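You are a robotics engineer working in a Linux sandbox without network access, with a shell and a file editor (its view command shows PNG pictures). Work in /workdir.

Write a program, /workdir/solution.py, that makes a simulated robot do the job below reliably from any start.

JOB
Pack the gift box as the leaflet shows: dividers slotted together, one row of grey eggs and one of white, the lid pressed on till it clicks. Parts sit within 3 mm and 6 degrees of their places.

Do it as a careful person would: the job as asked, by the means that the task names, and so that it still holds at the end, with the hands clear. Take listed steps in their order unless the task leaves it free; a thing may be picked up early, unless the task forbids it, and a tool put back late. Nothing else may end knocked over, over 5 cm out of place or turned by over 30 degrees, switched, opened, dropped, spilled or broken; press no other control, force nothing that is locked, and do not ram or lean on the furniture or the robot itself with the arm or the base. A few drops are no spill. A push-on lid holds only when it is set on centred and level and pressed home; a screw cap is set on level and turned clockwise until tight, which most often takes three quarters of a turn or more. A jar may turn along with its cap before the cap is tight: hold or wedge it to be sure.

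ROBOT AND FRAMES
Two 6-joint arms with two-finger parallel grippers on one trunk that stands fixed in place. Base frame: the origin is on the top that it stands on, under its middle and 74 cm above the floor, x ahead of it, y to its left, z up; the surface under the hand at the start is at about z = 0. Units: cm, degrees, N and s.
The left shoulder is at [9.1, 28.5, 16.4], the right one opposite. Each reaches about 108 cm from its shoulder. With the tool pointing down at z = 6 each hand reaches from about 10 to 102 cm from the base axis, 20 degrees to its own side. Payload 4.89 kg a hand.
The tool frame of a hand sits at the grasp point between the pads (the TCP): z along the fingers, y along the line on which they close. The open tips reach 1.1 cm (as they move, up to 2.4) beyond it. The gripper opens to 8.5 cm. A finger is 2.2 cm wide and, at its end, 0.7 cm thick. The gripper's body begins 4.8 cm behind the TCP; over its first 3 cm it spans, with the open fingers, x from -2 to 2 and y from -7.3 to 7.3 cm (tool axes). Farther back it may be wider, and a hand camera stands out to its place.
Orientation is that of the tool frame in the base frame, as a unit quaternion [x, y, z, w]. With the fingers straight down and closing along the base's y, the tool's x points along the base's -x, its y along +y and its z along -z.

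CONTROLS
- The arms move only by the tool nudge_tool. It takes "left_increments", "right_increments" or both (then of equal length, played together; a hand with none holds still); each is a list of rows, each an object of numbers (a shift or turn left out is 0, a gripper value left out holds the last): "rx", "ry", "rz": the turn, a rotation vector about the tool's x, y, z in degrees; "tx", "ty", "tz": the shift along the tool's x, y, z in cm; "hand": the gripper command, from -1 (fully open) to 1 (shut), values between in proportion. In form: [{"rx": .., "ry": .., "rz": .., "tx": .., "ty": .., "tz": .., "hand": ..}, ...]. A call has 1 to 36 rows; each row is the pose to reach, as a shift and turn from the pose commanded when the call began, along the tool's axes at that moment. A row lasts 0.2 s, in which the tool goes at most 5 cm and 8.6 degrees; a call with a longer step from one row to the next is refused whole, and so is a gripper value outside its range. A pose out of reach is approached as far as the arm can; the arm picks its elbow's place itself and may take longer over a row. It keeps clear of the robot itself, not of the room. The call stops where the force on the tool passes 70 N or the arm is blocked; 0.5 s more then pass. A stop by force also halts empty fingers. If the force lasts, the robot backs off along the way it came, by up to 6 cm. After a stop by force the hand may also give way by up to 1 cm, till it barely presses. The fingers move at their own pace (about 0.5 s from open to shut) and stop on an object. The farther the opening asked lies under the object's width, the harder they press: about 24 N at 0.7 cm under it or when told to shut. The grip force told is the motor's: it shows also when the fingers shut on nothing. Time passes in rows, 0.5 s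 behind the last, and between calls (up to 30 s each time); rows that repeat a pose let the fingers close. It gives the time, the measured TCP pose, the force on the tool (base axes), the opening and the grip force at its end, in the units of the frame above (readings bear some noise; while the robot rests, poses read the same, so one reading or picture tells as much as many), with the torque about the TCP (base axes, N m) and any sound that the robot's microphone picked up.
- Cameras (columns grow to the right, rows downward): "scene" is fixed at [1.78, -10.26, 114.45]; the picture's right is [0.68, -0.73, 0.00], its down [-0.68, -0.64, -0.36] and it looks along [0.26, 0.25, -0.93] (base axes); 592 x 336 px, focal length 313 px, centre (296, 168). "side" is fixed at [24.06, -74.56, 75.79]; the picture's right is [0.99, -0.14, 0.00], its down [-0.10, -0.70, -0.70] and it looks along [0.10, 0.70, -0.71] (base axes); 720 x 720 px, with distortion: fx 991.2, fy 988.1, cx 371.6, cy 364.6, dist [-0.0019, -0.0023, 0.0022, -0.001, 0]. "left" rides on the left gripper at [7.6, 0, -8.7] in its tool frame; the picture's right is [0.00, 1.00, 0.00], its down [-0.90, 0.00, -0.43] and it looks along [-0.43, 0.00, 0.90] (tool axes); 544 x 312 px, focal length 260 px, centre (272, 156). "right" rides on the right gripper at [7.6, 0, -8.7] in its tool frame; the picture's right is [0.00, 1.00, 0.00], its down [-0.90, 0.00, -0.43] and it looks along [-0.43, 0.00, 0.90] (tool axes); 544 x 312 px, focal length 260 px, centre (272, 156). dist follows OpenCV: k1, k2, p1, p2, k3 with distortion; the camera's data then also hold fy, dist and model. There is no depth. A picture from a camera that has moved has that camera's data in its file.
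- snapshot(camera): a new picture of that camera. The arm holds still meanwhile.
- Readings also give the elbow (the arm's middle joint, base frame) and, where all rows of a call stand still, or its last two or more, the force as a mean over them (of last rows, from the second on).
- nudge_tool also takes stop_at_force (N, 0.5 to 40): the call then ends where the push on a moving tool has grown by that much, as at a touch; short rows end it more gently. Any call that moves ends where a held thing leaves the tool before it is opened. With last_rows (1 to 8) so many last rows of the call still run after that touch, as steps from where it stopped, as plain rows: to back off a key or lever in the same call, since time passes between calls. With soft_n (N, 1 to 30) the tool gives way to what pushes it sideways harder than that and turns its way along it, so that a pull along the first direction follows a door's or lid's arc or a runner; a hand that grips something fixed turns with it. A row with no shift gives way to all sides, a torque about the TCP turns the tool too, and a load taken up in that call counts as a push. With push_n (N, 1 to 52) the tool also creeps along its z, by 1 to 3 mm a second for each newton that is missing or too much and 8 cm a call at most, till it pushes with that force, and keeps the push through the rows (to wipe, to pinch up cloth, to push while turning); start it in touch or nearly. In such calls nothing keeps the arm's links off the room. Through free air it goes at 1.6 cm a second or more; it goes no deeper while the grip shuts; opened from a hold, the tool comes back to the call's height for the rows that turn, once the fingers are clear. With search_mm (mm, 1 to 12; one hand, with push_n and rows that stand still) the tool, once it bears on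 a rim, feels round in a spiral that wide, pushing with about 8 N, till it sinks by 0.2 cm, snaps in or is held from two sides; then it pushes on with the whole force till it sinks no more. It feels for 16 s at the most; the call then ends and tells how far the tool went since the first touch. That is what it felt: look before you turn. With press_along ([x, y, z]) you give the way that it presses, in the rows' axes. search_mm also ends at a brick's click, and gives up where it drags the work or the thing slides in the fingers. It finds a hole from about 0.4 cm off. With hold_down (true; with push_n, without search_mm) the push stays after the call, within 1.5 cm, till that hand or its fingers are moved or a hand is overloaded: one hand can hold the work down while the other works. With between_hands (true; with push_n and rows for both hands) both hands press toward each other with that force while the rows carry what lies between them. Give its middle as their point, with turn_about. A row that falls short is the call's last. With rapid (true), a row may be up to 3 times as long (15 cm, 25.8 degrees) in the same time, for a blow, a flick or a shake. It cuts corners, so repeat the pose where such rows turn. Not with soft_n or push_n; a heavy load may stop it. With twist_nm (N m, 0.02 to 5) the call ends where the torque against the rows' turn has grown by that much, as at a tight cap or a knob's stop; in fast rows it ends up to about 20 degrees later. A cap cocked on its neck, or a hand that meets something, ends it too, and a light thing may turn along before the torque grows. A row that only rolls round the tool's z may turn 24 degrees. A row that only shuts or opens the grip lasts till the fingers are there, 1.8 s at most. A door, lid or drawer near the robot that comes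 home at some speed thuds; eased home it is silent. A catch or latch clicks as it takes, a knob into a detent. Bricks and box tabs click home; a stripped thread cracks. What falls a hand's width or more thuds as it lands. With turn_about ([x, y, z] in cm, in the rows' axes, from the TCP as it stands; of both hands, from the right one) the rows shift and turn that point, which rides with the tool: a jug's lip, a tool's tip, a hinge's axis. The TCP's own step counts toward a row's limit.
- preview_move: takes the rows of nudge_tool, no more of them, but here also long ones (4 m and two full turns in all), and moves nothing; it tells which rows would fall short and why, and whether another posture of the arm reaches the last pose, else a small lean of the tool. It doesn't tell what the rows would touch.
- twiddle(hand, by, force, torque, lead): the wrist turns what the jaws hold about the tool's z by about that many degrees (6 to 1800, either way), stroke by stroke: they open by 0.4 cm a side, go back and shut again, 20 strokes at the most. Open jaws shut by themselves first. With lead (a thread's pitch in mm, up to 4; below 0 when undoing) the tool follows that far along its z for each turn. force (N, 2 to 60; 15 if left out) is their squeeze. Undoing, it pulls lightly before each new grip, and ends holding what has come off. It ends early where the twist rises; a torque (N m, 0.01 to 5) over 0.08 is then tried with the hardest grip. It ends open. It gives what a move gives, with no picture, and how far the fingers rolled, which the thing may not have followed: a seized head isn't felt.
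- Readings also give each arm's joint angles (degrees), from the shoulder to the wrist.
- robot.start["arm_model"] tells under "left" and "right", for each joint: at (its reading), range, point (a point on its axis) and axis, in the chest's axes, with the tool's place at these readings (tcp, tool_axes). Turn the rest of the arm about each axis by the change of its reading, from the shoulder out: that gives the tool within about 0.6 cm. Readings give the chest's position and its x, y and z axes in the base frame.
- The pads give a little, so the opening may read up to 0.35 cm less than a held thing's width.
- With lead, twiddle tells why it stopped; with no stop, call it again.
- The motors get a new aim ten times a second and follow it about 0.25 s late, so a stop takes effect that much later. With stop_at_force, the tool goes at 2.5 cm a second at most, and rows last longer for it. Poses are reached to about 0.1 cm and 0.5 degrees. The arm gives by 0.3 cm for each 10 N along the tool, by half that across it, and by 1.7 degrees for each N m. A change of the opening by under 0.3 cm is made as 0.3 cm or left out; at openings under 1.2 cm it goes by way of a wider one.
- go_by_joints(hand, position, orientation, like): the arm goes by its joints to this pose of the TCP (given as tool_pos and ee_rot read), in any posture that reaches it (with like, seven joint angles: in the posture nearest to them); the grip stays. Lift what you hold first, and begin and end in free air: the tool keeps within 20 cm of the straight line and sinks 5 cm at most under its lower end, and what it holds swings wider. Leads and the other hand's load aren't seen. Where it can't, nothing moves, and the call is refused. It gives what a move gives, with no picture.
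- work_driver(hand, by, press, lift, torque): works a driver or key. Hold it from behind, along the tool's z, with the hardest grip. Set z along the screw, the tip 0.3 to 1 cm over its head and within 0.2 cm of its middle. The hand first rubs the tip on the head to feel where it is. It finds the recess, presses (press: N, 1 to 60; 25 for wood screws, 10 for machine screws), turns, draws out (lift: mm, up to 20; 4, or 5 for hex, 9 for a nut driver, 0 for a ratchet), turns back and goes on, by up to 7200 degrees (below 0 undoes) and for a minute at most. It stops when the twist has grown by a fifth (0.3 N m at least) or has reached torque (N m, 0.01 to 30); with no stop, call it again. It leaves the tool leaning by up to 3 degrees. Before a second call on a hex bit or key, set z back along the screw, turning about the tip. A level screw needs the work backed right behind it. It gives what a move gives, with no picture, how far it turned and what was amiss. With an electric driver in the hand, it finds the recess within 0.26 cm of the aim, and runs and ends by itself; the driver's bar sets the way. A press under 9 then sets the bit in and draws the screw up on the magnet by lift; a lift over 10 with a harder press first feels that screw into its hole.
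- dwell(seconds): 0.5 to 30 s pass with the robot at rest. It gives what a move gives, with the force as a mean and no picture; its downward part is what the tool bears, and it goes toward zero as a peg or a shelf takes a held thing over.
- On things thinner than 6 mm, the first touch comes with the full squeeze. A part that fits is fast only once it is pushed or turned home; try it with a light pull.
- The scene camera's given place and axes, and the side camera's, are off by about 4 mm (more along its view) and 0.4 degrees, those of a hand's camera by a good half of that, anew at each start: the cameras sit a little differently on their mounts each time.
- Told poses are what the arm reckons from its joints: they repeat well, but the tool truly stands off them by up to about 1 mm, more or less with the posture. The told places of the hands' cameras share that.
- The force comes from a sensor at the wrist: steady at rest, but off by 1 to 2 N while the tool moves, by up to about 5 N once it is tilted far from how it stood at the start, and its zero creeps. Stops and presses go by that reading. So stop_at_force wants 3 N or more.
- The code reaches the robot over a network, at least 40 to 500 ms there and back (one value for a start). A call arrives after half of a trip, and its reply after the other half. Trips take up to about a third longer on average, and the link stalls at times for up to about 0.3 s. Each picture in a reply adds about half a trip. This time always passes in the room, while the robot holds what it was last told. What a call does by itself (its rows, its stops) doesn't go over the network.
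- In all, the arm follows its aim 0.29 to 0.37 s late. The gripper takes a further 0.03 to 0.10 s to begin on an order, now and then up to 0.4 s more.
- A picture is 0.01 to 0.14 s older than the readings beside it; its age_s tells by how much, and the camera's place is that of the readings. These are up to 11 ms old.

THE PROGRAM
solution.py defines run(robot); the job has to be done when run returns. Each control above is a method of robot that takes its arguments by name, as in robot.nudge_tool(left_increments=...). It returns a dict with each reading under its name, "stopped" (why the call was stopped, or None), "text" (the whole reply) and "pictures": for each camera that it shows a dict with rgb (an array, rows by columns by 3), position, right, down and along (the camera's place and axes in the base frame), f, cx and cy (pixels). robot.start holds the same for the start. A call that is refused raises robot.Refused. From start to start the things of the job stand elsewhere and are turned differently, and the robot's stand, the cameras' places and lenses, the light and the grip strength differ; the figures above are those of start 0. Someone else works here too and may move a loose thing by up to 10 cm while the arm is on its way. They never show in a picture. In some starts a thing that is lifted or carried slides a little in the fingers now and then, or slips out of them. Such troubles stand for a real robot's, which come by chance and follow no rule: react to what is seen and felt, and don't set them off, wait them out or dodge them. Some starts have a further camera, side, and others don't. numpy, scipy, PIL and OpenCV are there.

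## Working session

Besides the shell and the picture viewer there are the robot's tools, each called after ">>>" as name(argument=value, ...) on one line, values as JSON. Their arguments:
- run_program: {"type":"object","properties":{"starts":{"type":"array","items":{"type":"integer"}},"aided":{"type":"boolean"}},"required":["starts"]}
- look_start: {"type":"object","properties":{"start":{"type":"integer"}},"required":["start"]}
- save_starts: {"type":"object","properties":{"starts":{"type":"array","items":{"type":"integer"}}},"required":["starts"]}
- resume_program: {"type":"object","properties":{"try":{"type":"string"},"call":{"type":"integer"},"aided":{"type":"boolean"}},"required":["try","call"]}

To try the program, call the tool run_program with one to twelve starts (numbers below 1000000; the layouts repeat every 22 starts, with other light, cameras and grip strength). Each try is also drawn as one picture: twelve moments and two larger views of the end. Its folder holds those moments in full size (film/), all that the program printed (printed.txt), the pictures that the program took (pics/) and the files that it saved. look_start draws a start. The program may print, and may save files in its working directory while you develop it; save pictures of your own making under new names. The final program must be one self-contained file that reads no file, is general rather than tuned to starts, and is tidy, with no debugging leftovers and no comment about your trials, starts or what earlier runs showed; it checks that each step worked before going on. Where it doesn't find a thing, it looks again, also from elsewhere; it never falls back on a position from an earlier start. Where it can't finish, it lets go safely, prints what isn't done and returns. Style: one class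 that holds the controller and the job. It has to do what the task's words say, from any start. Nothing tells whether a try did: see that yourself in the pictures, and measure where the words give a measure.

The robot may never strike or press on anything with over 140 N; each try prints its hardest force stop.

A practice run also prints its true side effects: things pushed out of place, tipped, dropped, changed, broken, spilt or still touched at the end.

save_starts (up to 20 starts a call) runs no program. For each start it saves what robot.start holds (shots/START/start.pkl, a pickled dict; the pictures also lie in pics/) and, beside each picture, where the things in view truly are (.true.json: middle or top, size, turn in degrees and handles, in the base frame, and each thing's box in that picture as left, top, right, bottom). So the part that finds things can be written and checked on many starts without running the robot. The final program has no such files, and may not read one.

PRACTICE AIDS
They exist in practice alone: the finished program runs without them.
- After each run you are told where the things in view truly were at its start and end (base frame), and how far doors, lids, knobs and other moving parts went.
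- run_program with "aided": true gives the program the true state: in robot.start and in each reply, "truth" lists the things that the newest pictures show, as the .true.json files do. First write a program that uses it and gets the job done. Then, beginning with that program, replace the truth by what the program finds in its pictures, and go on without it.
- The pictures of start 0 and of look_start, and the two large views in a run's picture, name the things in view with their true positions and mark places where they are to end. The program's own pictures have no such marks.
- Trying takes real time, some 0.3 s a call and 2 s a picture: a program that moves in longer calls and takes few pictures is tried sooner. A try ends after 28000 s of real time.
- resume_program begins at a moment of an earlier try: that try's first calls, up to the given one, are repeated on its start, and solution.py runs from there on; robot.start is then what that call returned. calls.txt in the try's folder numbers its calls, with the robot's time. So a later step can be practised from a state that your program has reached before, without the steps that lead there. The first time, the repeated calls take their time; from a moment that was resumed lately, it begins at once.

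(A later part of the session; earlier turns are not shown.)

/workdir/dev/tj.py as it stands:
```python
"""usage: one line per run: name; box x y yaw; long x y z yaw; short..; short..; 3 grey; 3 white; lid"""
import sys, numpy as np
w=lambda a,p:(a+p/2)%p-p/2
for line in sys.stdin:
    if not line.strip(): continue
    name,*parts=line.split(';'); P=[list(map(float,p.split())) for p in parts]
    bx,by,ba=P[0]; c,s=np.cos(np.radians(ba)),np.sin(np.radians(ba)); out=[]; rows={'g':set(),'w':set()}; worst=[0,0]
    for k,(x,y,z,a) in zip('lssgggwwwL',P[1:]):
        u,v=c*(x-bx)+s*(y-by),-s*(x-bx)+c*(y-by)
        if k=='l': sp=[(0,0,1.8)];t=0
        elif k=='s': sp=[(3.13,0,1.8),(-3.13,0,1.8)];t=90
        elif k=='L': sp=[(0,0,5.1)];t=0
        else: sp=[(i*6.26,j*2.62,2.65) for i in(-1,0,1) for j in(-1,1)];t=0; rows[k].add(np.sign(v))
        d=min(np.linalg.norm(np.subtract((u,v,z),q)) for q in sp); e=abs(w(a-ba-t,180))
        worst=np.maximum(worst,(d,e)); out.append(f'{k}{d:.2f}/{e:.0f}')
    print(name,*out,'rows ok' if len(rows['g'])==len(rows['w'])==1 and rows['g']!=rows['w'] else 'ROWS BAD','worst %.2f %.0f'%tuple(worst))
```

View /workdir/runs/032_start206/film.png

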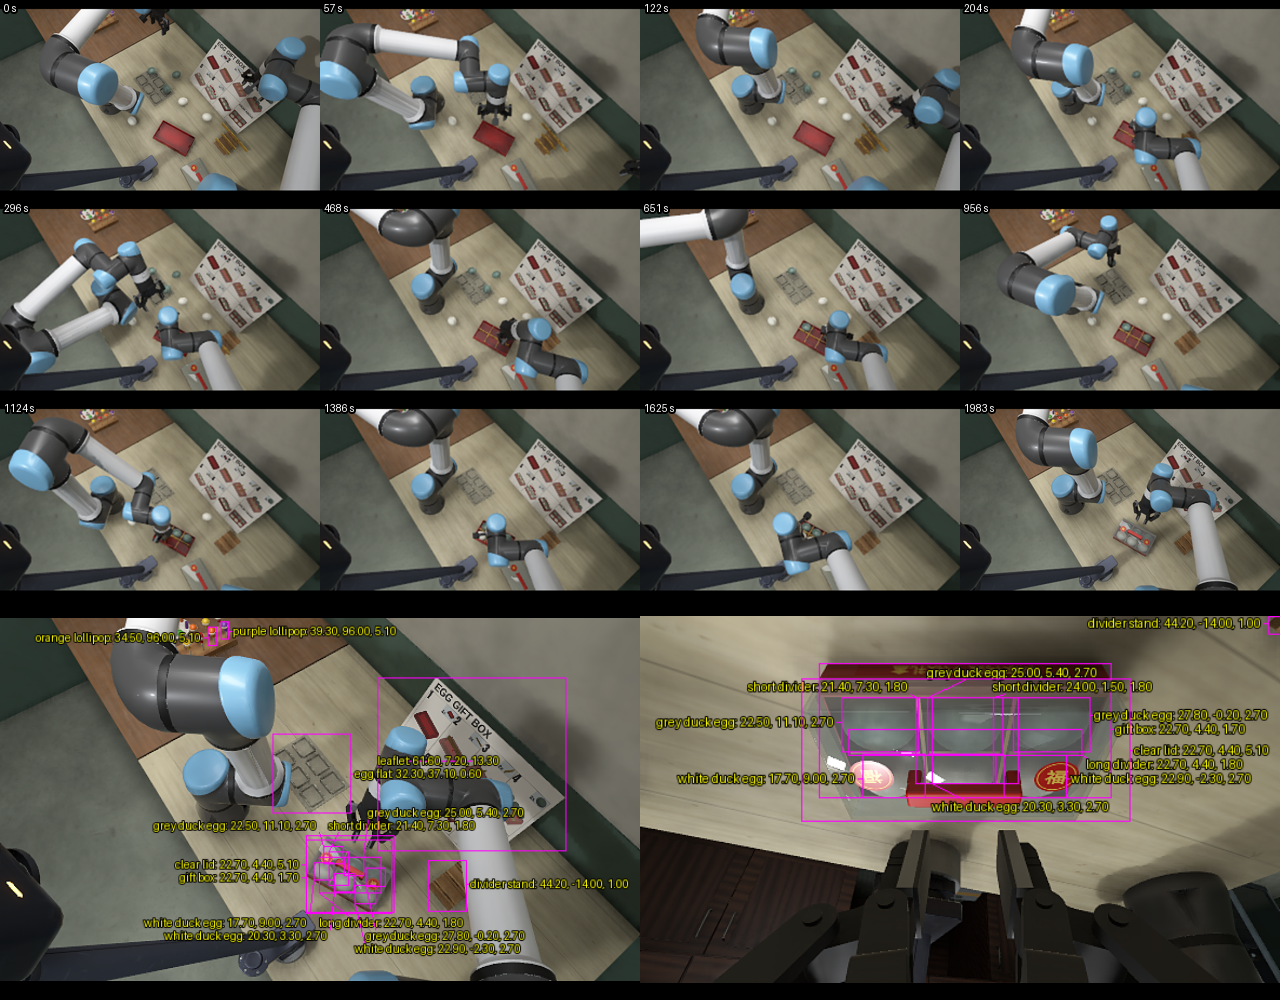

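>>> run_program(starts=[208,209,210,211,212,213,214])

```text
start 208: the program ran to its end; ended at 1308 s after 514 calls; force stops 0; side effects: none; picture: runs/033_start208/film.png
truly, at the start (base frame, cm): gift box middle [19.0, 1.6, 1.7], turned 3.0 degrees; long divider middle [52.2, -18.2, 2.4], turned -103.0 degrees; short divider middle [44.0, -16.3, 2.4], turned -103.0 degrees; short divider middle [48.1, -17.3, 2.4], turned -103.0 degrees; grey duck egg middle [12.8, 21.9, 2.3], turned -121.0 degrees; grey duck egg middle [20.5, 32.2, 2.3], turned 111.0 degrees; grey duck egg middle [42.9, 4.8, 2.3], turned -68.0 degrees; white duck egg middle [45.5, 47.6, 2.3], turned 107.0 degrees; white duck egg middle [34.9, 15.8, 2.3], turned -137.0 degrees; white duck egg middle [44.4, 26.4, 2.3], turned 118.0 degrees; clear lid middle [16.7, -19.6, 3.1], turned -1.0 degrees; leaflet middle [62.3, 14.7, 13.3], turned -92.0 degrees; divider stand middle [48.1, -17.3, 1.0], turned -103.0 degrees; egg flat middle [32.2, 37.0, 0.6], turned -90.0 degrees
truly, at the end (base frame, cm): gift box middle [19.1, 1.7, 1.7], turned 3.0 degrees; long divider middle [19.0, 1.7, 1.8], turned -177.0 degrees; short divider middle [15.9, 1.5, 1.8], turned -88.0 degrees; short divider middle [22.2, 1.9, 1.8], turned -87.0 degrees; grey duck egg middle [19.0, 4.4, 2.7], turned -178.0 degrees; grey duck egg middle [25.0, 4.7, 2.7], turned -177.0 degrees; grey duck egg middle [12.6, 4.1, 2.7], turned -177.0 degrees; white duck egg middle [19.3, -0.8, 2.7], turned -179.0 degrees; white duck egg middle [25.4, -0.7, 2.7], turned -179.0 degrees; white duck egg middle [13.0, -1.3, 2.7], turned 2.0 degrees; clear lid middle [19.1, 1.7, 5.1], turned 3.0 degrees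; divider stand middle [48.2, -17.3, 1.0], turned -103.0 degrees

start 209: the program ran to its end; ended at 1838 s after 689 calls; force stops 0; side effects: none; picture: runs/033_start209/film.png
truly, at the start (base frame, cm): gift box middle [26.2, -5.0, 1.7], turned -90.0 degrees; long divider middle [42.2, -30.2, 2.4], turned -73.0 degrees; short divider middle [34.2, -32.6, 2.4], turned -73.0 degrees; short divider middle [38.2, -31.4, 2.4], turned -73.0 degrees; grey duck egg middle [46.7, 26.1, 2.3], turned 111.0 degrees; grey duck egg middle [13.1, -1.1, 2.3], turned 82.0 degrees; grey duck egg middle [39.6, 40.2, 2.3], turned 172.0 degrees; white duck egg middle [39.9, 4.1, 2.3], turned 67.0 degrees; white duck egg middle [17.1, 12.2, 2.3], turned 89.0 degrees; white duck egg middle [37.9, -9.5, 2.3], turned -84.0 degrees; clear lid middle [22.6, -38.6, 3.1], turned 84.0 degrees; divider stand middle [38.2, -31.4, 1.0], turned -73.0 degrees; leaflet middle [56.6, -2.1, 13.3], turned -90.0 degrees; egg flat middle [27.2, 22.0, 0.6], turned -90.0 degrees
truly, at the end (base frame, cm): gift box middle [26.9, -4.9, 1.7], turned -90.0 degrees; long divider middle [26.9, -4.8, 1.8], turned -90.0 degrees; short divider middle [26.9, -1.7, 1.8], turned 2.0 degrees; short divider middle [26.9, -8.0, 1.8], turned 0.0 degrees; grey duck egg middle [29.4, -11.0, 2.7], turned 88.0 degrees; grey duck egg middle [29.4, -4.8, 2.7], turned 90.0 degrees; grey duck egg middle [29.4, 1.4, 2.7], turned 90.0 degrees; white duck egg middle [24.2, -11.0, 2.7], turned 89.0 degrees; white duck egg middle [24.3, 1.4, 2.7], turned 92.0 degrees; white duck egg middle [24.3, -4.7, 2.7], turned -92.0 degrees; clear lid middle [26.9, -4.9, 5.1], turned 90.0 degrees; egg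 flat middle [27.2, 22.0, 0.6], turned -90.0 degrees; divider stand middle [38.2, -31.4, 1.0], turned -73.0 degrees; leaflet middle [56.6, -2.1, 13.3], turned -90.0 degrees
Setback: the short divider is no longer where it was seen.
Setback: the grey egg slipped out of the right hand.

start 210: the program ran to its end; ended at 1238 s after 507 calls; force stops 0; side effects: none; picture: runs/033_start210/film.png
truly, at the start (base frame, cm): gift box middle [29.3, 10.9, 1.7], turned 152.0 degrees; long divider middle [48.0, -15.7, 2.4], turned -88.0 degrees; short divider middle [39.6, -16.0, 2.4], turned -88.0 degrees; short divider middle [43.8, -15.9, 2.4], turned -88.0 degrees; grey duck egg middle [44.6, 42.7, 2.3], turned -90.0 degrees; grey duck egg middle [47.1, 23.7, 2.3], turned 86.0 degrees; grey duck egg middle [21.5, 32.9, 2.3], turned 130.0 degrees; white duck egg middle [29.5, 54.3, 2.3], turned 160.0 degrees; white duck egg middle [47.5, 35.6, 2.3], turned 6.0 degrees; white duck egg middle [48.7, 2.1, 2.3], turned 172.0 degrees; clear lid middle [20.3, -17.8, 3.1], turned -135.0 degrees; leaflet middle [64.4, 12.6, 13.3], turned -90.0 degrees; divider stand middle [43.8, -15.9, 1.0], turned -88.0 degrees; egg flat middle [32.2, 37.0, 0.6], turned -90.0 degrees
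truly, at the end (base frame, cm): gift box middle [29.1, 11.0, 1.7], turned 153.0 degrees; long divider middle [29.1, 11.0, 1.8], turned -27.0 degrees; short divider middle [26.3, 12.4, 1.8], turned 63.0 degrees; short divider middle [31.9, 9.5, 1.8], turned -118.0 degrees; grey duck egg middle [30.4, 13.3, 2.7], turned 152.0 degrees; grey duck egg middle [35.9, 10.6, 2.7], turned 153.0 degrees; grey duck egg middle [24.7, 16.3, 2.7], turned 153.0 degrees; white duck egg middle [33.4, 5.8, 2.7], turned 154.0 degrees; white duck egg middle [27.9, 8.6, 2.7], turned -28.0 degrees; white duck egg middle [22.4, 11.5, 2.7], turned 153.0 degrees; clear lid middle [29.1, 11.0, 5.1], turned -27.0 degrees; divider stand middle [43.8, -15.9, 1.0], turned -88.0 degrees; egg flat middle [32.2, 37.0, 0.6], turned -90.0 degrees; leaflet middle [64.4, 12.6, 13.3], turned -90.0 degrees

start 211: the program ran to its end; ended at 1495 s after 572 calls; force stops 0; side effects: none; picture: runs/033_start211/film.png
truly, at the start (base frame, cm): gift box middle [27.3, 5.0, 1.7], turned -88.0 degrees; long divider middle [45.0, -19.5, 2.4], turned -107.0 degrees; short divider middle [36.9, -17.0, 2.4], turned -107.0 degrees; short divider middle [40.9, -18.3, 2.4], turned -107.0 degrees; grey duck egg middle [39.2, 39.4, 2.7], turned 19.0 degrees; grey duck egg middle [38.5, 13.8, 2.3], turned 74.0 degrees; grey duck egg middle [13.3, 19.1, 2.3], turned -40.0 degrees; white duck egg middle [18.9, 27.4, 2.3], turned -180.0 degrees; white duck egg middle [41.9, 19.6, 2.3], turned -25.0 degrees; white duck egg middle [42.2, 5.9, 2.3], turned 165.0 degrees; clear lid middle [12.3, -21.3, 3.1], turned -88.0 degrees; leaflet middle [63.8, 9.2, 13.3], turned -91.0 degrees;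 divider stand middle [40.9, -18.3, 1.0], turned -107.0 degrees; egg flat middle [36.2, 37.5, 0.6], turned -72.0 degrees
truly, at the end (base frame, cm): gift box middle [27.3, 5.0, 1.7], turned -88.0 degrees; long divider middle [27.3, 5.0, 1.8], turned -88.0 degrees; short divider middle [27.2, 8.1, 1.8], turned -178.0 degrees; short divider middle [27.4, 1.9, 1.8], turned -178.0 degrees; grey duck egg middle [29.9, 5.0, 2.7], turned 91.0 degrees; grey duck egg middle [29.6, 11.4, 2.7], turned 92.0 degrees; grey duck egg middle [30.2, -1.2, 2.7], turned -91.0 degrees; white duck egg middle [24.9, -1.3, 2.7], turned 92.0 degrees; white duck egg middle [24.4, 11.2, 2.7], turned -87.0 degrees; white duck egg middle [24.6, 5.0, 2.7], turned 92.0 degrees; clear lid middle [27.3, 5.0, 5.1], turned -88.0 degrees; divider stand middle [41.0, -18.3, 1.0], turned -107.0 degrees; leaflet middle [63.8, 9.2, 13.3], turned -91.0 degrees; egg flat middle [36.2, 37.5, 0.6], turned -72.0 degrees; purple lollipop middle [39.4, 95.9, 5.1], turned -90.0 degrees; orange lollipop middle [34.6, 95.9, 5.1], turned -90.0 degrees

start 212: the program ran to its end; ended at 1847 s after 654 calls; force stops 0; side effects: none; picture: runs/033_start212/film.png
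truly, at the start (base frame, cm): gift box middle [34.7, 2.3, 1.7], turned 102.0 degrees; long divider middle [47.5, -20.4, 2.4], turned -76.0 degrees; short divider middle [39.3, -22.4, 2.4], turned -76.0 degrees; short divider middle [43.4, -21.4, 2.4], turned -76.0 degrees; grey duck egg middle [43.2, 27.8, 2.3], turned -112.0 degrees; grey duck egg middle [15.3, 6.5, 2.3], turned 175.0 degrees; grey duck egg middle [45.5, 40.5, 2.3], turned 51.0 degrees; white duck egg middle [13.0, 29.6, 2.3], turned 96.0 degrees; white duck egg middle [20.5, 16.0, 2.3], turned 95.0 degrees; white duck egg middle [41.8, 50.2, 2.3], turned -48.0 degrees; clear lid middle [17.1, -17.0, 3.1], turned -104.0 degrees; leaflet middle [62.1, 7.9, 13.3], turned -88.0 degrees; egg flat middle [32.2, 32.0, 0.6], turned -90.0 degrees; divider stand middle [43.4, -21.4, 1.0], turned -76.0 degrees
truly, at the end (base frame, cm): gift box middle [35.0, 2.3, 1.7], turned 102.0 degrees; long divider middle [34.9, 2.3, 1.8], turned -78.0 degrees; short divider middle [35.6, -0.8, 1.8], turned 12.0 degrees; short divider middle [34.3, 5.3, 1.8], turned 12.0 degrees; grey duck egg middle [38.9, -3.4, 2.7], turned -77.0 degrees; grey duck egg middle [36.4, 8.9, 2.7], turned 101.0 degrees; grey duck egg middle [37.6, 2.8, 2.7], turned 102.0 degrees; white duck egg middle [32.3, 1.7, 2.7], turned 103.0 degrees; white duck egg middle [33.6, -4.4, 2.7], turned 102.0 degrees; white duck egg middle [31.1, 7.7, 2.7], turned -79.0 degrees; clear lid middle [35.0, 2.3, 5.1], turned -78.0 degrees; leaflet middle [62.1, 7.9, 13.3], turned -88.0 degrees; divider stand middle [43.4, -21.4, 1.0], turned -75.0 degrees; egg flat middle [32.2, 32.0, 0.6], turned -90.0 degrees; purple lollipop middle [39.4, 90.9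, 5.1], turned -90.0 degrees; orange lollipop middle [34.6, 90.9, 5.1], turned -90.0 degrees

start 213: the program ran to its end; ended at 1708 s after 625 calls; force stops 0; side effects: none; picture: runs/033_start213/film.png
truly, at the start (base frame, cm): gift box middle [32.5, -0.6, 1.7], turned -94.0 degrees; long divider middle [48.4, -24.0, 2.4], turned -90.0 degrees; short divider middle [40.0, -24.0, 2.4], turned -90.0 degrees; short divider middle [44.2, -24.0, 2.4], turned -90.0 degrees; grey duck egg middle [18.4, -6.1, 2.3], turned 82.0 degrees; grey duck egg middle [29.7, 44.4, 2.3], turned 46.0 degrees; grey duck egg middle [43.9, -0.3, 2.3], turned -57.0 degrees; white duck egg middle [45.8, 9.1, 2.3], turned -165.0 degrees; white duck egg middle [7.5, 26.7, 2.3], turned 112.0 degrees; white duck egg middle [50.0, 17.7, 2.3], turned -75.0 degrees; clear lid middle [19.9, -23.6, 3.1], turned 33.0 degrees; divider stand middle [44.2, -24.0, 1.0], turned -90.0 degrees; leaflet middle [61.7, -11.1, 13.3], turned -89.0 degrees; egg flat middle [32.2, 27.0, 0.6], turned -90.0 degrees
truly, at the end (base frame, cm): gift box middle [32.6, -0.7, 1.7], turned -94.0 degrees; long divider middle [32.6, -0.7, 1.8], turned -94.0 degrees; short divider middle [32.4, -3.8, 1.8], turned -4.0 degrees; short divider middle [32.8, 2.4, 1.8], turned -4.0 degrees; grey duck egg middle [35.7, 5.4, 2.7], turned 86.0 degrees; grey duck egg middle [35.3, -0.9, 2.7], turned 85.0 degrees; grey duck egg middle [34.8, -7.2, 2.7], turned -93.0 degrees; white duck egg middle [30.4, 5.7, 2.7], turned -94.0 degrees; white duck egg middle [30.1, -0.5, 2.7], turned 85.0 degrees; white duck egg middle [29.5, -6.9, 2.7], turned -95.0 degrees; clear lid middle [32.6, -0.7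, 5.1], turned 86.0 degrees; leaflet middle [61.7, -11.1, 13.3], turned -89.0 degrees; divider stand middle [43.8, -24.1, 1.0], turned -89.0 degrees; egg flat middle [32.2, 27.0, 0.6], turned -90.0 degrees; purple lollipop middle [39.3, 86.0, 5.1], turned -90.0 degrees; orange lollipop middle [34.5, 86.0, 5.1], turned -90.0 degrees
Setback: the short divider slipped out of the right hand.
Setback: the short divider slipped out of the right hand.
Setback: no short divider is seen.
Setback: the right hand did not get hold of the short divider.
Setback: the short divider slipped out of the right hand.

start 214: the program ran to its end; ended at 1297 s after 530 calls; force stops 0; side effects: none; picture: runs/033_start214/film.png
truly, at the start (base frame, cm): gift box middle [30.3, 5.3, 1.7], turned -89.0 degrees; long divider middle [47.4, -19.6, 2.4], turned -105.0 degrees; short divider middle [39.3, -17.4, 2.4], turned -105.0 degrees; short divider middle [43.4, -18.5, 2.4], turned -105.0 degrees; grey duck egg middle [45.4, 24.1, 2.3], turned 126.0 degrees; grey duck egg middle [42.3, 8.1, 2.3], turned -129.0 degrees; grey duck egg middle [18.8, 15.2, 2.3], turned 127.0 degrees; white duck egg middle [38.4, 54.6, 2.3], turned 150.0 degrees; white duck egg middle [47.8, 38.9, 2.3], turned -70.0 degrees; white duck egg middle [12.3, 24.6, 2.3], turned 121.0 degrees; clear lid middle [12.2, -20.3, 3.1], turned 67.0 degrees; leaflet middle [63.1, 9.0, 13.3], turned -89.0 degrees; divider stand middle [43.4, -18.5, 1.0], turned -105.0 degrees
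truly, at the end (base frame, cm): gift box middle [30.3, 5.5, 1.7], turned -89.0 degrees; long divider middle [30.3, 5.5, 1.8], turned -89.0 degrees; short divider middle [30.3, 2.3, 1.8], turned -179.0 degrees; short divider middle [30.3, 8.6, 1.8], turned -179.0 degrees; grey duck egg middle [27.8, -0.8, 2.7], turned 92.0 degrees; grey duck egg middle [27.5, 5.4, 2.7], turned -89.0 degrees; grey duck egg middle [27.5, 11.7, 2.7], turned 91.0 degrees; white duck egg middle [32.8, 11.8, 2.7], turned 92.0 degrees; white duck egg middle [32.9, 5.5, 2.7], turned -90.0 degrees; white duck egg middle [33.0, -0.7, 2.7], turned 91.0 degrees; clear lid middle [30.3, 5.5, 5.1], turned 91.0 degrees; divider stand middle [43.2, -18.5, 1.0], turned -106.0 degrees; egg flat middle [32.2, 37.0, 0.6], turned -90.0 degrees; leaflet middle [63.1, 9.0, 13.3], turned -89.0 degrees
```

```bash
cd /workdir; cat > dev/fin/c.txt <<'E'
208; 19.1 1.7 3; 19.0 1.7 1.8 -177; 15.9 1.5 1.8 -88; 22.2 1.9 1.8 -87; 19.0 4.4 2.7 -178; 25.0 4.7 2.7 -177; 12.6 4.1 2.7 -177; 19.3 -0.8 2.7 -179; 25.4 -0.7 2.7 -179; 13.0 -1.3 2.7 2; 19.1 1.7 5.1 3
209; 26.9 -4.9 -90; 26.9 -4.8 1.8 -90; 26.9 -1.7 1.8 2; 26.9 -8.0 1.8 0; 29.4 -11.0 2.7 88; 29.4 -4.8 2.7 90; 29.4 1.4 2.7 90; 24.2 -11.0 2.7 89; 24.3 1.4 2.7 92; 24.3 -4.7 2.7 -92; 26.9 -4.9 5.1 90
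210; 29.1 11.0 153; 29.1 11.0 1.8 -27; 26.3 12.4 1.8 63; 31.9 9.5 1.8 -118; 30.4 13.3 2.7 152; 35.9 10.6 2.7 153; 24.7 16.3 2.7 153; 33.4 5.8 2.7 154; 27.9 8.6 2.7 -28; 22.4 11.5 2.7 153; 29.1 11.0 5.1 -27
211; 27.3 5.0 -88; 27.3 5.0 1.8 -88; 27.2 8.1 1.8 -178; 27.4 1.9 1.8 -178; 29.9 5.0 2.7 91; 29.6 11.4 2.7 92; 30.2 -1.2 2.7 -91; 24.9 -1.3 2.7 92; 24.4 11.2 2.7 -87; 24.6 5.0 2.7 92; 27.3 5.0 5.1 -88
212; 35.0 2.3 102; 34.9 2.3 1.8 -78; 35.6 -0.8 1.8 12; 34.3 5.3 1.8 12; 38.9 -3.4 2.7 -77; 36.4 8.9 2.7 101; 37.6 2.8 2.7 102; 32.3 1.7 2.7 103; 33.6 -4.4 2.7 102; 31.1 7.7 2.7 -79; 35.0 2.3 5.1 -78
213; 32.6 -0.7 -94; 32.6 -0.7 1.8 -94; 32.4 -3.8 1.8 -4; 32.8 2.4 1.8 -4; 35.7 5.4 2.7 86; 35.3 -0.9 2.7 85; 34.8 -7.2 2.7 -93; 30.4 5.7 2.7 -94; 30.1 -0.5 2.7 85; 29.5 -6.9 2.7 -95; 32.6 -0.7 5.1 86
214; 30.3 5.5 -89; 30.3 5.5 1.8 -89; 30.3 2.3 1.8 -179; 30.3 8.6 1.8 -179; 27.8 -0.8 2.7 92; 27.5 5.4 2.7 -89; 27.5 11.7 2.7 91; 32.8 11.8 2.7 92; 32.9 5.5 2.7 -90; 33.0 -0.7 2.7 91; 30.3 5.5 5.1 91
E
python3 dev/tj.py < dev/fin/c.txt
```

```text
208 l0.10/0 s0.08/1 s0.04/0 g0.10/1 g0.23/0 g0.17/0 w0.14/2 w0.15/2 w0.08/1 L0.00/0 rows ok worst 0.23 2
209 l0.10/0 s0.07/2 s0.03/0 g0.21/2 g0.16/0 g0.14/0 w0.19/1 w0.07/2 w0.21/2 L0.00/0 rows ok worst 0.21 2
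210 l0.00/0 s0.02/0 s0.08/1 g0.13/1 g0.12/0 g0.13/0 w0.10/1 w0.08/1 w0.08/0 L0.00/0 rows ok worst 0.13 1
211 l0.00/0 s0.03/0 s0.03/0 g0.11/1 g0.12/0 g0.09/3 w0.07/0 w0.09/1 w0.13/0 L0.00/0 rows ok worst 0.13 3
212 l0.10/0 s0.06/0 s0.08/0 g0.14/1 g0.16/1 g0.08/0 w0.16/1 w0.15/0 w0.19/1 L0.00/0 rows ok worst 0.19 1
213 l0.00/0 s0.03/0 s0.03/0 g0.08/0 g0.10/1 g0.09/1 w0.06/0 w0.13/1 w0.15/1 L0.00/0 rows ok worst 0.15 1
214 l0.00/0 s0.09/0 s0.06/0 g0.05/1 g0.19/0 g0.09/0 w0.05/1 w0.07/1 w0.06/0 L0.00/0 rows ok worst 0.19 1
```

View /workdir/runs/033_start213/film.png

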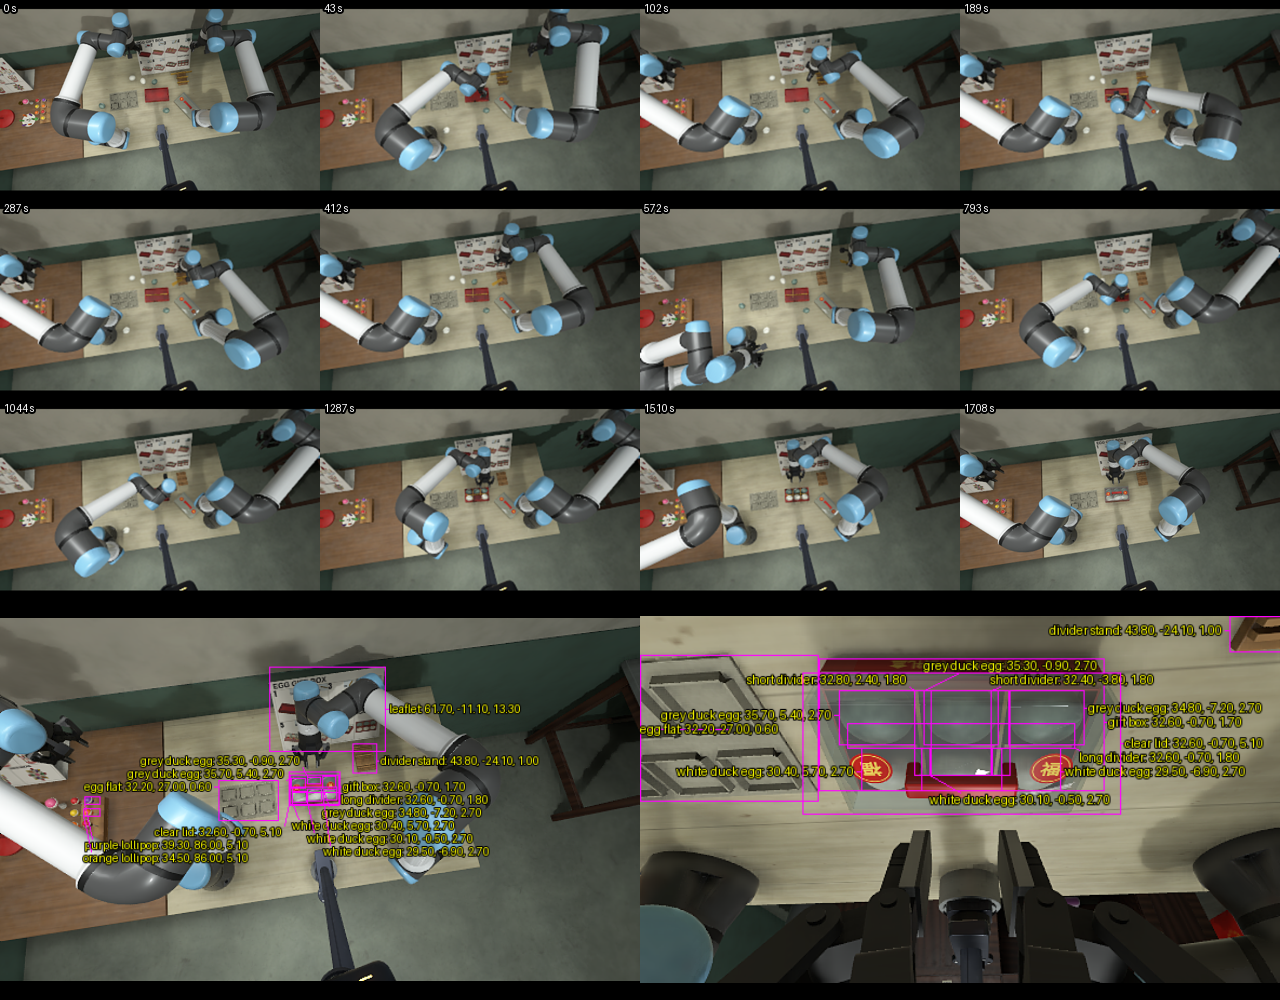

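>>> run_program(starts=[215,216,217,218,219,220,221])

```text
start 215: the program ran to its end; ended at 1461 s after 597 calls; force stops 0; side effects: none; picture: runs/034_start215/film.png
truly, at the start (base frame, cm): gift box middle [40.2, 7.3, 1.7], turned 1.0 degrees; long divider middle [42.6, -13.1, 2.4], turned -88.0 degrees; short divider middle [34.2, -13.4, 2.4], turned -88.0 degrees; short divider middle [38.4, -13.2, 2.4], turned -88.0 degrees; grey duck egg middle [15.4, 21.2, 2.3], turned -157.0 degrees; grey duck egg middle [14.7, 51.5, 2.3], turned -12.0 degrees; grey duck egg middle [21.8, 30.7, 2.3], turned 143.0 degrees; white duck egg middle [21.3, 5.9, 2.3], turned -86.0 degrees; white duck egg middle [35.0, 29.3, 2.7], turned 103.0 degrees; white duck egg middle [48.5, 22.9, 2.3], turned -115.0 degrees; clear lid middle [15.0, -11.5, 3.1], turned 106.0 degrees; leaflet middle [64.1, 9.4, 13.3], turned -92.0 degrees; divider stand middle [38.4, -13.2, 1.0], turned -88.0 degrees; egg flat middle [33.0, 38.5, 0.6], turned -104.0 degrees
truly, at the end (base frame, cm): gift box middle [40.2, 7.9, 1.7], turned 0.0 degrees; long divider middle [40.3, 7.9, 1.8], turned 0.0 degrees; short divider middle [37.1, 7.9, 1.8], turned -92.0 degrees; short divider middle [43.4, 7.9, 1.8], turned -89.0 degrees; grey duck egg middle [46.4, 10.7, 2.7], turned -180.0 degrees; grey duck egg middle [40.3, 10.6, 2.7], turned -3.0 degrees; grey duck egg middle [34.0, 10.5, 2.7], turned -179.0 degrees; white duck egg middle [40.3, 5.2, 2.7], turned 0.0 degrees; white duck egg middle [33.9, 5.2, 2.7], turned -179.0 degrees; white duck egg middle [46.5, 5.4, 2.7], turned 180.0 degrees; clear lid middle [40.2, 7.9, 5.1], turned -180.0 degrees; divider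 stand middle [38.5, -13.3, 1.0], turned -88.0 degrees; leaflet middle [64.1, 9.4, 13.3], turned -92.0 degrees; egg flat middle [33.0, 38.5, 0.6], turned -104.0 degrees

start 216: the program ran to its end; ended at 1546 s after 606 calls; force stops 0; side effects: none; picture: runs/034_start216/film.png
truly, at the start (base frame, cm): gift box middle [21.8, 1.4, 1.7], turned 21.0 degrees; long divider middle [43.2, -23.4, 2.4], turned -88.0 degrees; short divider middle [34.8, -23.7, 2.4], turned -88.0 degrees; short divider middle [39.0, -23.6, 2.4], turned -88.0 degrees; grey duck egg middle [50.3, 26.0, 2.3], turned 53.0 degrees; grey duck egg middle [41.7, 7.0, 2.3], turned -43.0 degrees; grey duck egg middle [35.5, 46.8, 2.3], turned 162.0 degrees; white duck egg middle [14.3, 18.3, 2.3], turned -132.0 degrees; white duck egg middle [54.8, 36.7, 2.3], turned 109.0 degrees; white duck egg middle [19.0, 26.8, 2.3], turned 167.0 degrees; clear lid middle [11.6, -24.9, 3.1], turned 1.0 degrees; leaflet middle [62.7, -2.4, 13.3], turned -87.0 degrees; egg flat middle [32.2, 27.0, 0.6], turned -90.0 degrees; divider stand middle [39.0, -23.6, 1.0], turned -88.0 degrees
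truly, at the end (base frame, cm): gift box middle [21.9, 1.4, 1.7], turned 21.0 degrees; long divider middle [21.9, 1.4, 1.8], turned -159.0 degrees; short divider middle [18.9, 0.2, 1.8], turned -69.0 degrees; short divider middle [24.8, 2.5, 1.8], turned -69.0 degrees; grey duck egg middle [26.8, 6.0, 2.7], turned 23.0 degrees; grey duck egg middle [15.1, 1.7, 2.7], turned -162.0 degrees; grey duck egg middle [20.8, 3.9, 2.7], turned -161.0 degrees; white duck egg middle [28.6, 1.1, 2.7], turned -160.0 degrees; white duck egg middle [16.9, -3.3, 2.7], turned 17.0 degrees; white duck egg middle [22.7, -1.1, 2.7], turned -159.0 degrees; clear lid middle [21.9, 1.4, 5.1], turned 21.0 degrees; divider stand middle [39.0, -23.6, 1.0], turned -88.0 degrees; egg flat middle [32.2, 27.0, 0.6], turned -90.0 degrees; leaflet middle [62.7, -2.4, 13.3], turned -87.0 degrees

start 217: the program ran to its end; ended at 1582 s after 600 calls; force stops 0; side effects: none; picture: runs/034_start217/film.png
truly, at the start (base frame, cm): gift box middle [37.8, -3.1, 1.7], turned 177.0 degrees; long divider middle [46.7, -25.5, 2.4], turned -67.0 degrees; short divider middle [38.9, -28.8, 2.4], turned -67.0 degrees; short divider middle [42.8, -27.2, 2.4], turned -67.0 degrees; grey duck egg middle [28.5, 39.9, 2.3], turned -87.0 degrees; grey duck egg middle [45.4, 19.2, 2.3], turned 112.0 degrees; grey duck egg middle [53.8, 22.5, 2.3], turned 117.0 degrees; white duck egg middle [20.1, -8.7, 2.3], turned 81.0 degrees; white duck egg middle [24.2, 9.8, 2.7], turned -60.0 degrees; white duck egg middle [46.8, 9.6, 2.3], turned 144.0 degrees; clear lid middle [24.4, -30.1, 3.1], turned 115.0 degrees; leaflet middle [63.9, -8.1, 13.3], turned -90.0 degrees; divider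 stand middle [42.8, -27.2, 1.0], turned -67.0 degrees
truly, at the end (base frame, cm): gift box middle [37.8, -3.1, 1.7], turned 177.0 degrees; long divider middle [37.8, -3.1, 1.8], turned -3.0 degrees; short divider middle [34.6, -2.9, 1.8], turned -93.0 degrees; short divider middle [40.9, -3.2, 1.8], turned -93.0 degrees; grey duck egg middle [37.7, -5.8, 2.7], turned -3.0 degrees; grey duck egg middle [43.9, -6.1, 2.7], turned 175.0 degrees; grey duck egg middle [31.4, -5.6, 2.7], turned 175.0 degrees; white duck egg middle [38.1, -0.4, 2.7], turned 0.0 degrees; white duck egg middle [44.3, -0.7, 2.7], turned -2.0 degrees; white duck egg middle [31.6, -0.2, 2.7], turned 179.0 degrees; clear lid middle [37.8, -3.1, 5.1], turned 177.0 degrees; divider stand middle [42.6, -27.2, 1.0], turned -67.0 degrees; leaflet middle [63.9, -8.1, 13.3], turned -90.0 degrees; egg flat middle [28.2, 17.4, 0.6], turned -92.0 degrees; purple lollipop middle [39.4, 85.9, 5.1], turned -90.0 degrees; orange lollipop middle [34.6, 85.9, 5.1], turned -90.0 degrees
Setback: the short divider slipped out of the right hand.

start 218: the program ran to its end; ended at 1412 s after 533 calls; force stops 0; side effects: none; picture: runs/034_start218/film.png
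truly, at the start (base frame, cm): gift box middle [21.4, -3.4, 1.7], turned 63.0 degrees; long divider middle [48.0, -23.4, 2.4], turned -63.0 degrees; short divider middle [40.5, -27.2, 2.4], turned -63.0 degrees; short divider middle [44.3, -25.3, 2.4], turned -63.0 degrees; grey duck egg middle [47.2, 21.7, 2.3], turned 52.0 degrees; grey duck egg middle [46.1, -2.0, 2.3], turned -91.0 degrees; grey duck egg middle [36.8, 3.9, 2.3], turned -21.0 degrees; white duck egg middle [36.7, -4.4, 2.3], turned 97.0 degrees; white duck egg middle [49.4, 34.8, 2.3], turned 101.0 degrees; white duck egg middle [15.7, 21.6, 2.3], turned -127.0 degrees; clear lid middle [22.9, -29.5, 3.1], turned -61.0 degrees; leaflet middle [64.0, -3.4, 13.3], turned -89.0 degrees; divider stand middle [44.3, -25.3, 1.0], turned -63.0 degrees; egg flat middle [32.2, 27.0, 0.6], turned -90.0 degrees
truly, at the end (base frame, cm): gift box middle [21.4, -3.3, 1.7], turned 63.0 degrees; long divider middle [21.5, -3.3, 1.8], turned -118.0 degrees; short divider middle [22.9, -0.6, 1.8], turned -27.0 degrees; short divider middle [20.0, -6.1, 1.8], turned -28.0 degrees; grey duck egg middle [16.2, -7.7, 2.7], turned 63.0 degrees; grey duck egg middle [22.0, 3.4, 2.7], turned -118.0 degrees; grey duck egg middle [19.0, -2.0, 2.7], turned 62.0 degrees; white duck egg middle [20.9, -10.0, 2.7], turned 60.0 degrees; white duck egg middle [23.8, -4.6, 2.7], turned 62.0 degrees; white duck egg middle [26.7, 0.9, 2.7], turned -118.0 degrees; clear lid middle [21.4, -3.3, 5.1], turned -117.0 degrees; egg flat middle [32.2, 27.0, 0.6], turned -90.0 degrees; divider stand middle [44.3, -25.3, 1.0], turned -64.0 degrees

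start 219: the program ran to its end; ended at 1423 s after 528 calls; force stops 0; side effects: none; picture: runs/034_start219/film.png
truly, at the start (base frame, cm): gift box middle [38.9, 1.7, 1.7], turned 22.0 degrees; long divider middle [48.5, -27.4, 2.4], turned -65.0 degrees; short divider middle [40.9, -31.0, 2.4], turned -65.0 degrees; short divider middle [44.7, -29.2, 2.4], turned -65.0 degrees; grey duck egg middle [30.8, 44.3, 2.3], turned 144.0 degrees; grey duck egg middle [14.9, 9.4, 2.3], turned -22.0 degrees; grey duck egg middle [43.7, 17.5, 2.3], turned -155.0 degrees; white duck egg middle [23.1, -2.2, 2.3], turned 79.0 degrees; white duck egg middle [17.1, 27.8, 2.3], turned -160.0 degrees; white duck egg middle [51.0, 35.3, 2.3], turned -95.0 degrees; clear lid middle [17.0, -21.6, 3.1], turned 22.0 degrees; leaflet middle [64.1, 0.0, 13.3], turned -90.0 degrees; divider stand middle [44.7, -29.2, 1.0], turned -65.0 degrees; egg flat middle [32.2, 27.0, 0.6], turned -90.0 degrees
truly, at the end (base frame, cm): gift box middle [38.7, 1.5, 1.7], turned 23.0 degrees; long divider middle [38.7, 1.5, 1.8], turned 23.0 degrees; short divider middle [35.8, 0.3, 1.8], turned -67.0 degrees; short divider middle [41.6, 2.7, 1.8], turned -67.0 degrees; grey duck egg middle [39.7, -1.0, 2.7], turned -158.0 degrees; grey duck egg middle [33.9, -3.3, 2.7], turned 27.0 degrees; grey duck egg middle [45.4, 1.5, 2.7], turned -158.0 degrees; white duck egg middle [43.4, 6.4, 2.7], turned 21.0 degrees; white duck egg middle [31.8, 1.6, 2.7], turned -158.0 degrees; white duck egg middle [37.6, 3.9, 2.7], turned -158.0 degrees; clear lid middle [38.7, 1.5, 5.1], turned 23.0 degrees; leaflet middle [64.1, 0.0, 13.3], turned -90.0 degrees; divider stand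 middle [44.7, -29.2, 1.0], turned -65.0 degrees; egg flat middle [32.2, 27.0, 0.6], turned -90.0 degrees

start 220: the program ran to its end; ended at 1576 s after 638 calls; force stops 0; side effects: none; picture: runs/034_start220/film.png
truly, at the start (base frame, cm): gift box middle [30.4, 0.1, 1.7], turned 103.0 degrees; long divider middle [48.9, -25.0, 2.4], turned -87.0 degrees; short divider middle [40.5, -25.4, 2.4], turned -87.0 degrees; short divider middle [44.7, -25.2, 2.4], turned -87.0 degrees; grey duck egg middle [34.9, 40.1, 2.3], turned -92.0 degrees; grey duck egg middle [45.5, 26.6, 2.3], turned 21.0 degrees; grey duck egg middle [7.9, 26.6, 2.3], turned 161.0 degrees; white duck egg middle [21.4, 45.3, 2.3], turned -128.0 degrees; white duck egg middle [16.9, 16.0, 2.3], turned 25.0 degrees; white duck egg middle [44.7, 5.4, 2.3], turned 56.0 degrees; clear lid middle [15.2, -26.8, 3.1], turned 163.0 degrees; leaflet middle [64.1, 0.0, 13.3], turned -90.0 degrees; divider stand middle [44.7, -25.2, 1.0], turned -87.0 degrees; egg flat middle [32.2, 27.0, 0.6], turned -90.0 degrees
truly, at the end (base frame, cm): gift box middle [30.3, 0.3, 1.7], turned 103.0 degrees; long divider middle [30.3, 0.3, 1.8], turned -77.0 degrees; short divider middle [29.6, 3.3, 1.8], turned -167.0 degrees; short divider middle [31.0, -2.7, 1.8], turned -168.0 degrees; grey duck egg middle [26.3, 5.6, 2.7], turned -78.0 degrees; grey duck egg middle [29.1, -6.4, 2.7], turned 103.0 degrees; grey duck egg middle [27.8, -0.4, 2.7], turned 103.0 degrees; white duck egg middle [32.9, 0.8, 2.7], turned -76.0 degrees; white duck egg middle [31.5, 7.0, 2.7], turned 103.0 degrees; white duck egg middle [34.3, -5.3, 2.7], turned 102.0 degrees; clear lid middle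 [30.3, 0.3, 5.1], turned 103.0 degrees; egg flat middle [32.2, 27.0, 0.6], turned -90.0 degrees; divider stand middle [44.7, -25.2, 1.0], turned -87.0 degrees; leaflet middle [64.1, 0.0, 13.3], turned -90.0 degrees

start 221: the program ran to its end; ended at 1483 s after 625 calls; force stops 0; side effects: none; picture: runs/034_start221/film.png
truly, at the start (base frame, cm): gift box middle [28.3, -1.4, 1.7], turned 2.0 degrees; long divider middle [44.3, -29.5, 2.4], turned -90.0 degrees; short divider middle [35.9, -29.5, 2.4], turned -90.0 degrees; short divider middle [40.1, -29.5, 2.4], turned -90.0 degrees; grey duck egg middle [39.9, 25.4, 2.3], turned 89.0 degrees; grey duck egg middle [27.0, 39.6, 2.3], turned 31.0 degrees; grey duck egg middle [10.6, -7.8, 2.3], turned -10.0 degrees; white duck egg middle [43.3, 21.6, 2.3], turned -57.0 degrees; white duck egg middle [44.0, 34.5, 2.3], turned 26.0 degrees; white duck egg middle [36.0, -14.1, 2.3], turned -46.0 degrees; clear lid middle [16.4, -24.7, 3.1], turned -29.0 degrees; divider stand middle [40.1, -29.5, 1.0], turned -90.0 degrees; leaflet middle [58.6, -2.7, 13.3], turned -89.0 degrees; egg flat middle [27.2, 22.0, 0.6], turned -90.0 degrees
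truly, at the end (base frame, cm): gift box middle [28.3, -1.5, 1.7], turned 2.0 degrees; long divider middle [28.3, -1.5, 1.8], turned -178.0 degrees; short divider middle [25.2, -1.6, 1.8], turned -88.0 degrees; short divider middle [31.5, -1.4, 1.8], turned -88.0 degrees; grey duck egg middle [28.4, -4.2, 2.7], turned 3.0 degrees; grey duck egg middle [34.7, -3.9, 2.7], turned -1.0 degrees; grey duck egg middle [22.1, -4.4, 2.7], turned 1.0 degrees; white duck egg middle [34.4, 1.4, 2.7], turned 6.0 degrees; white duck egg middle [21.9, 0.9, 2.7], turned 3.0 degrees; white duck egg middle [28.2, 1.2, 2.7], turned 3.0 degrees; clear lid middle [28.3, -1.5, 5.1], turned 2.0 degrees; divider stand middle [40.1, -29.5, 1.0], turned -89.0 degrees; leaflet middle [58.6, -2.7, 13.3], turned -89.0 degrees; egg flat middle [27.2, 22.0, 0.6], turned -90.0 degrees
Setback: the short divider is no longer where it was seen.
Setback: the grey egg is no longer where it was seen.
```

```bash
cd /workdir; cat > dev/fin/d.txt <<'E'
215; 40.2 7.9 0; 40.3 7.9 1.8 0; 37.1 7.9 1.8 -92; 43.4 7.9 1.8 -89; 46.4 10.7 2.7 -180; 40.3 10.6 2.7 -3; 34.0 10.5 2.7 -179; 40.3 5.2 2.7 0; 33.9 5.2 2.7 -179; 46.5 5.4 2.7 180; 40.2 7.9 5.1 -180
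216; 21.9 1.4 21; 21.9 1.4 1.8 -159; 18.9 0.2 1.8 -69; 24.8 2.5 1.8 -69; 26.8 6.0 2.7 23; 15.1 1.7 2.7 -162; 20.8 3.9 2.7 -161; 28.6 1.1 2.7 -160; 16.9 -3.3 2.7 17; 22.7 -1.1 2.7 -159; 21.9 1.4 5.1 21
217; 37.8 -3.1 177; 37.8 -3.1 1.8 -3; 34.6 -2.9 1.8 -93; 40.9 -3.2 1.8 -93; 37.7 -5.8 2.7 -3; 43.9 -6.1 2.7 175; 31.4 -5.6 2.7 175; 38.1 -0.4 2.7 0; 44.3 -0.7 2.7 -2; 31.6 -0.2 2.7 179; 37.8 -3.1 5.1 177
218; 21.4 -3.3 63; 21.5 -3.3 1.8 -118; 22.9 -0.6 1.8 -27; 20.0 -6.1 1.8 -28; 16.2 -7.7 2.7 63; 22.0 3.4 2.7 -118; 19.0 -2.0 2.7 62; 20.9 -10.0 2.7 60; 23.8 -4.6 2.7 62; 26.7 0.9 2.7 -118; 21.4 -3.3 5.1 -117
219; 38.7 1.5 23; 38.7 1.5 1.8 23; 35.8 0.3 1.8 -67; 41.6 2.7 1.8 -67; 39.7 -1.0 2.7 -158; 33.9 -3.3 2.7 27; 45.4 1.5 2.7 -158; 43.4 6.4 2.7 21; 31.8 1.6 2.7 -158; 37.6 3.9 2.7 -158; 38.7 1.5 5.1 23
220; 30.3 0.3 103; 30.3 0.3 1.8 -77; 29.6 3.3 1.8 -167; 31.0 -2.7 1.8 -168; 26.3 5.6 2.7 -78; 29.1 -6.4 2.7 103; 27.8 -0.4 2.7 103; 32.9 0.8 2.7 -76; 31.5 7.0 2.7 103; 34.3 -5.3 2.7 102; 30.3 0.3 5.1 103
221; 28.3 -1.5 2; 28.3 -1.5 1.8 -178; 25.2 -1.6 1.8 -88; 31.5 -1.4 1.8 -88; 28.4 -4.2 2.7 3; 34.7 -3.9 2.7 -1; 22.1 -4.4 2.7 1; 34.4 1.4 2.7 6; 21.9 0.9 2.7 3; 28.2 1.2 2.7 3; 28.3 -1.5 5.1 2
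E
python3 dev/tj.py < dev/fin/d.txt; md5sum solution.py runs/034_start221/solution.py runs/032_start200/solution.py; grep -H . runs/03[234]_*/printed.txt | cut -c1-140
```

```text
215 l0.10/0 s0.03/2 s0.07/1 g0.20/0 g0.14/3 g0.08/1 w0.14/0 w0.10/1 w0.14/0 L0.00/0 rows ok worst 0.20 3
216 l0.00/0 s0.11/0 s0.03/0 g0.10/2 g0.11/3 g0.18/2 w0.14/1 w0.11/4 w0.16/0 L0.00/0 rows ok worst 0.18 4
217 l0.00/0 s0.08/0 s0.07/0 g0.10/0 g0.08/2 g0.22/2 w0.19/3 w0.17/1 w0.11/2 L0.00/0 rows ok worst 0.22 3
218 l0.10/1 s0.12/0 s0.02/1 g0.06/0 g0.12/1 g0.14/1 w0.08/3 w0.14/1 w0.23/1 L0.00/0 rows ok worst 0.23 3
219 l0.00/0 s0.03/0 s0.03/0 g0.10/1 g0.10/4 g0.11/1 w0.08/2 w0.18/1 w0.09/1 L0.00/0 rows ok worst 0.18 4
220 l0.00/0 s0.05/0 s0.05/1 g0.22/1 g0.08/0 g0.13/0 w0.11/1 w0.08/0 w0.11/1 L0.00/0 rows ok worst 0.22 1
221 l0.00/0 s0.03/0 s0.07/0 g0.10/1 g0.07/3 g0.09/1 w0.10/4 w0.07/1 w0.10/1 L0.00/0 rows ok worst 0.10 4
9051c0f3063badedf1d7ded746311b25  solution.py
9051c0f3063badedf1d7ded746311b25  runs/034_start221/solution.py
9051c0f3063badedf1d7ded746311b25  runs/032_start200/solution.py
runs/032_start200/printed.txt:Setback: the lid slipped out of the left hand.
runs/032_start202/printed.txt:Setback: the long divider slipped out of the right hand.
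runs/032_start206/printed.txt:Setback: the grey egg is no longer where it was seen.
runs/032_start206/printed.txt:Setback: the grey egg is no longer where it was seen.
runs/033_start209/printed.txt:Setback: the short divider is no longer where it was seen.
runs/033_start209/printed.txt:Setback: the grey egg slipped out of the right hand.
runs/033_start213/printed.txt:Setback: the short divider slipped out of the right hand.
runs/033_start213/printed.txt:Setback: the short divider slipped out of the right hand.
runs/033_start213/printed.txt:Setback: no short divider is seen.
runs/033_start213/printed.txt:Setback: the right hand did not get hold of the short divider.
runs/033_start213/printed.txt:Setback: the short divider slipped out of the right hand.
runs/034_start217/printed.txt:Setback: the short divider slipped out of the right hand.
runs/034_start221/printed.txt:Setback: the short divider is no longer where it was seen.
runs/034_start221/printed.txt:Setback: the grey egg is no longer where it was seen.
```

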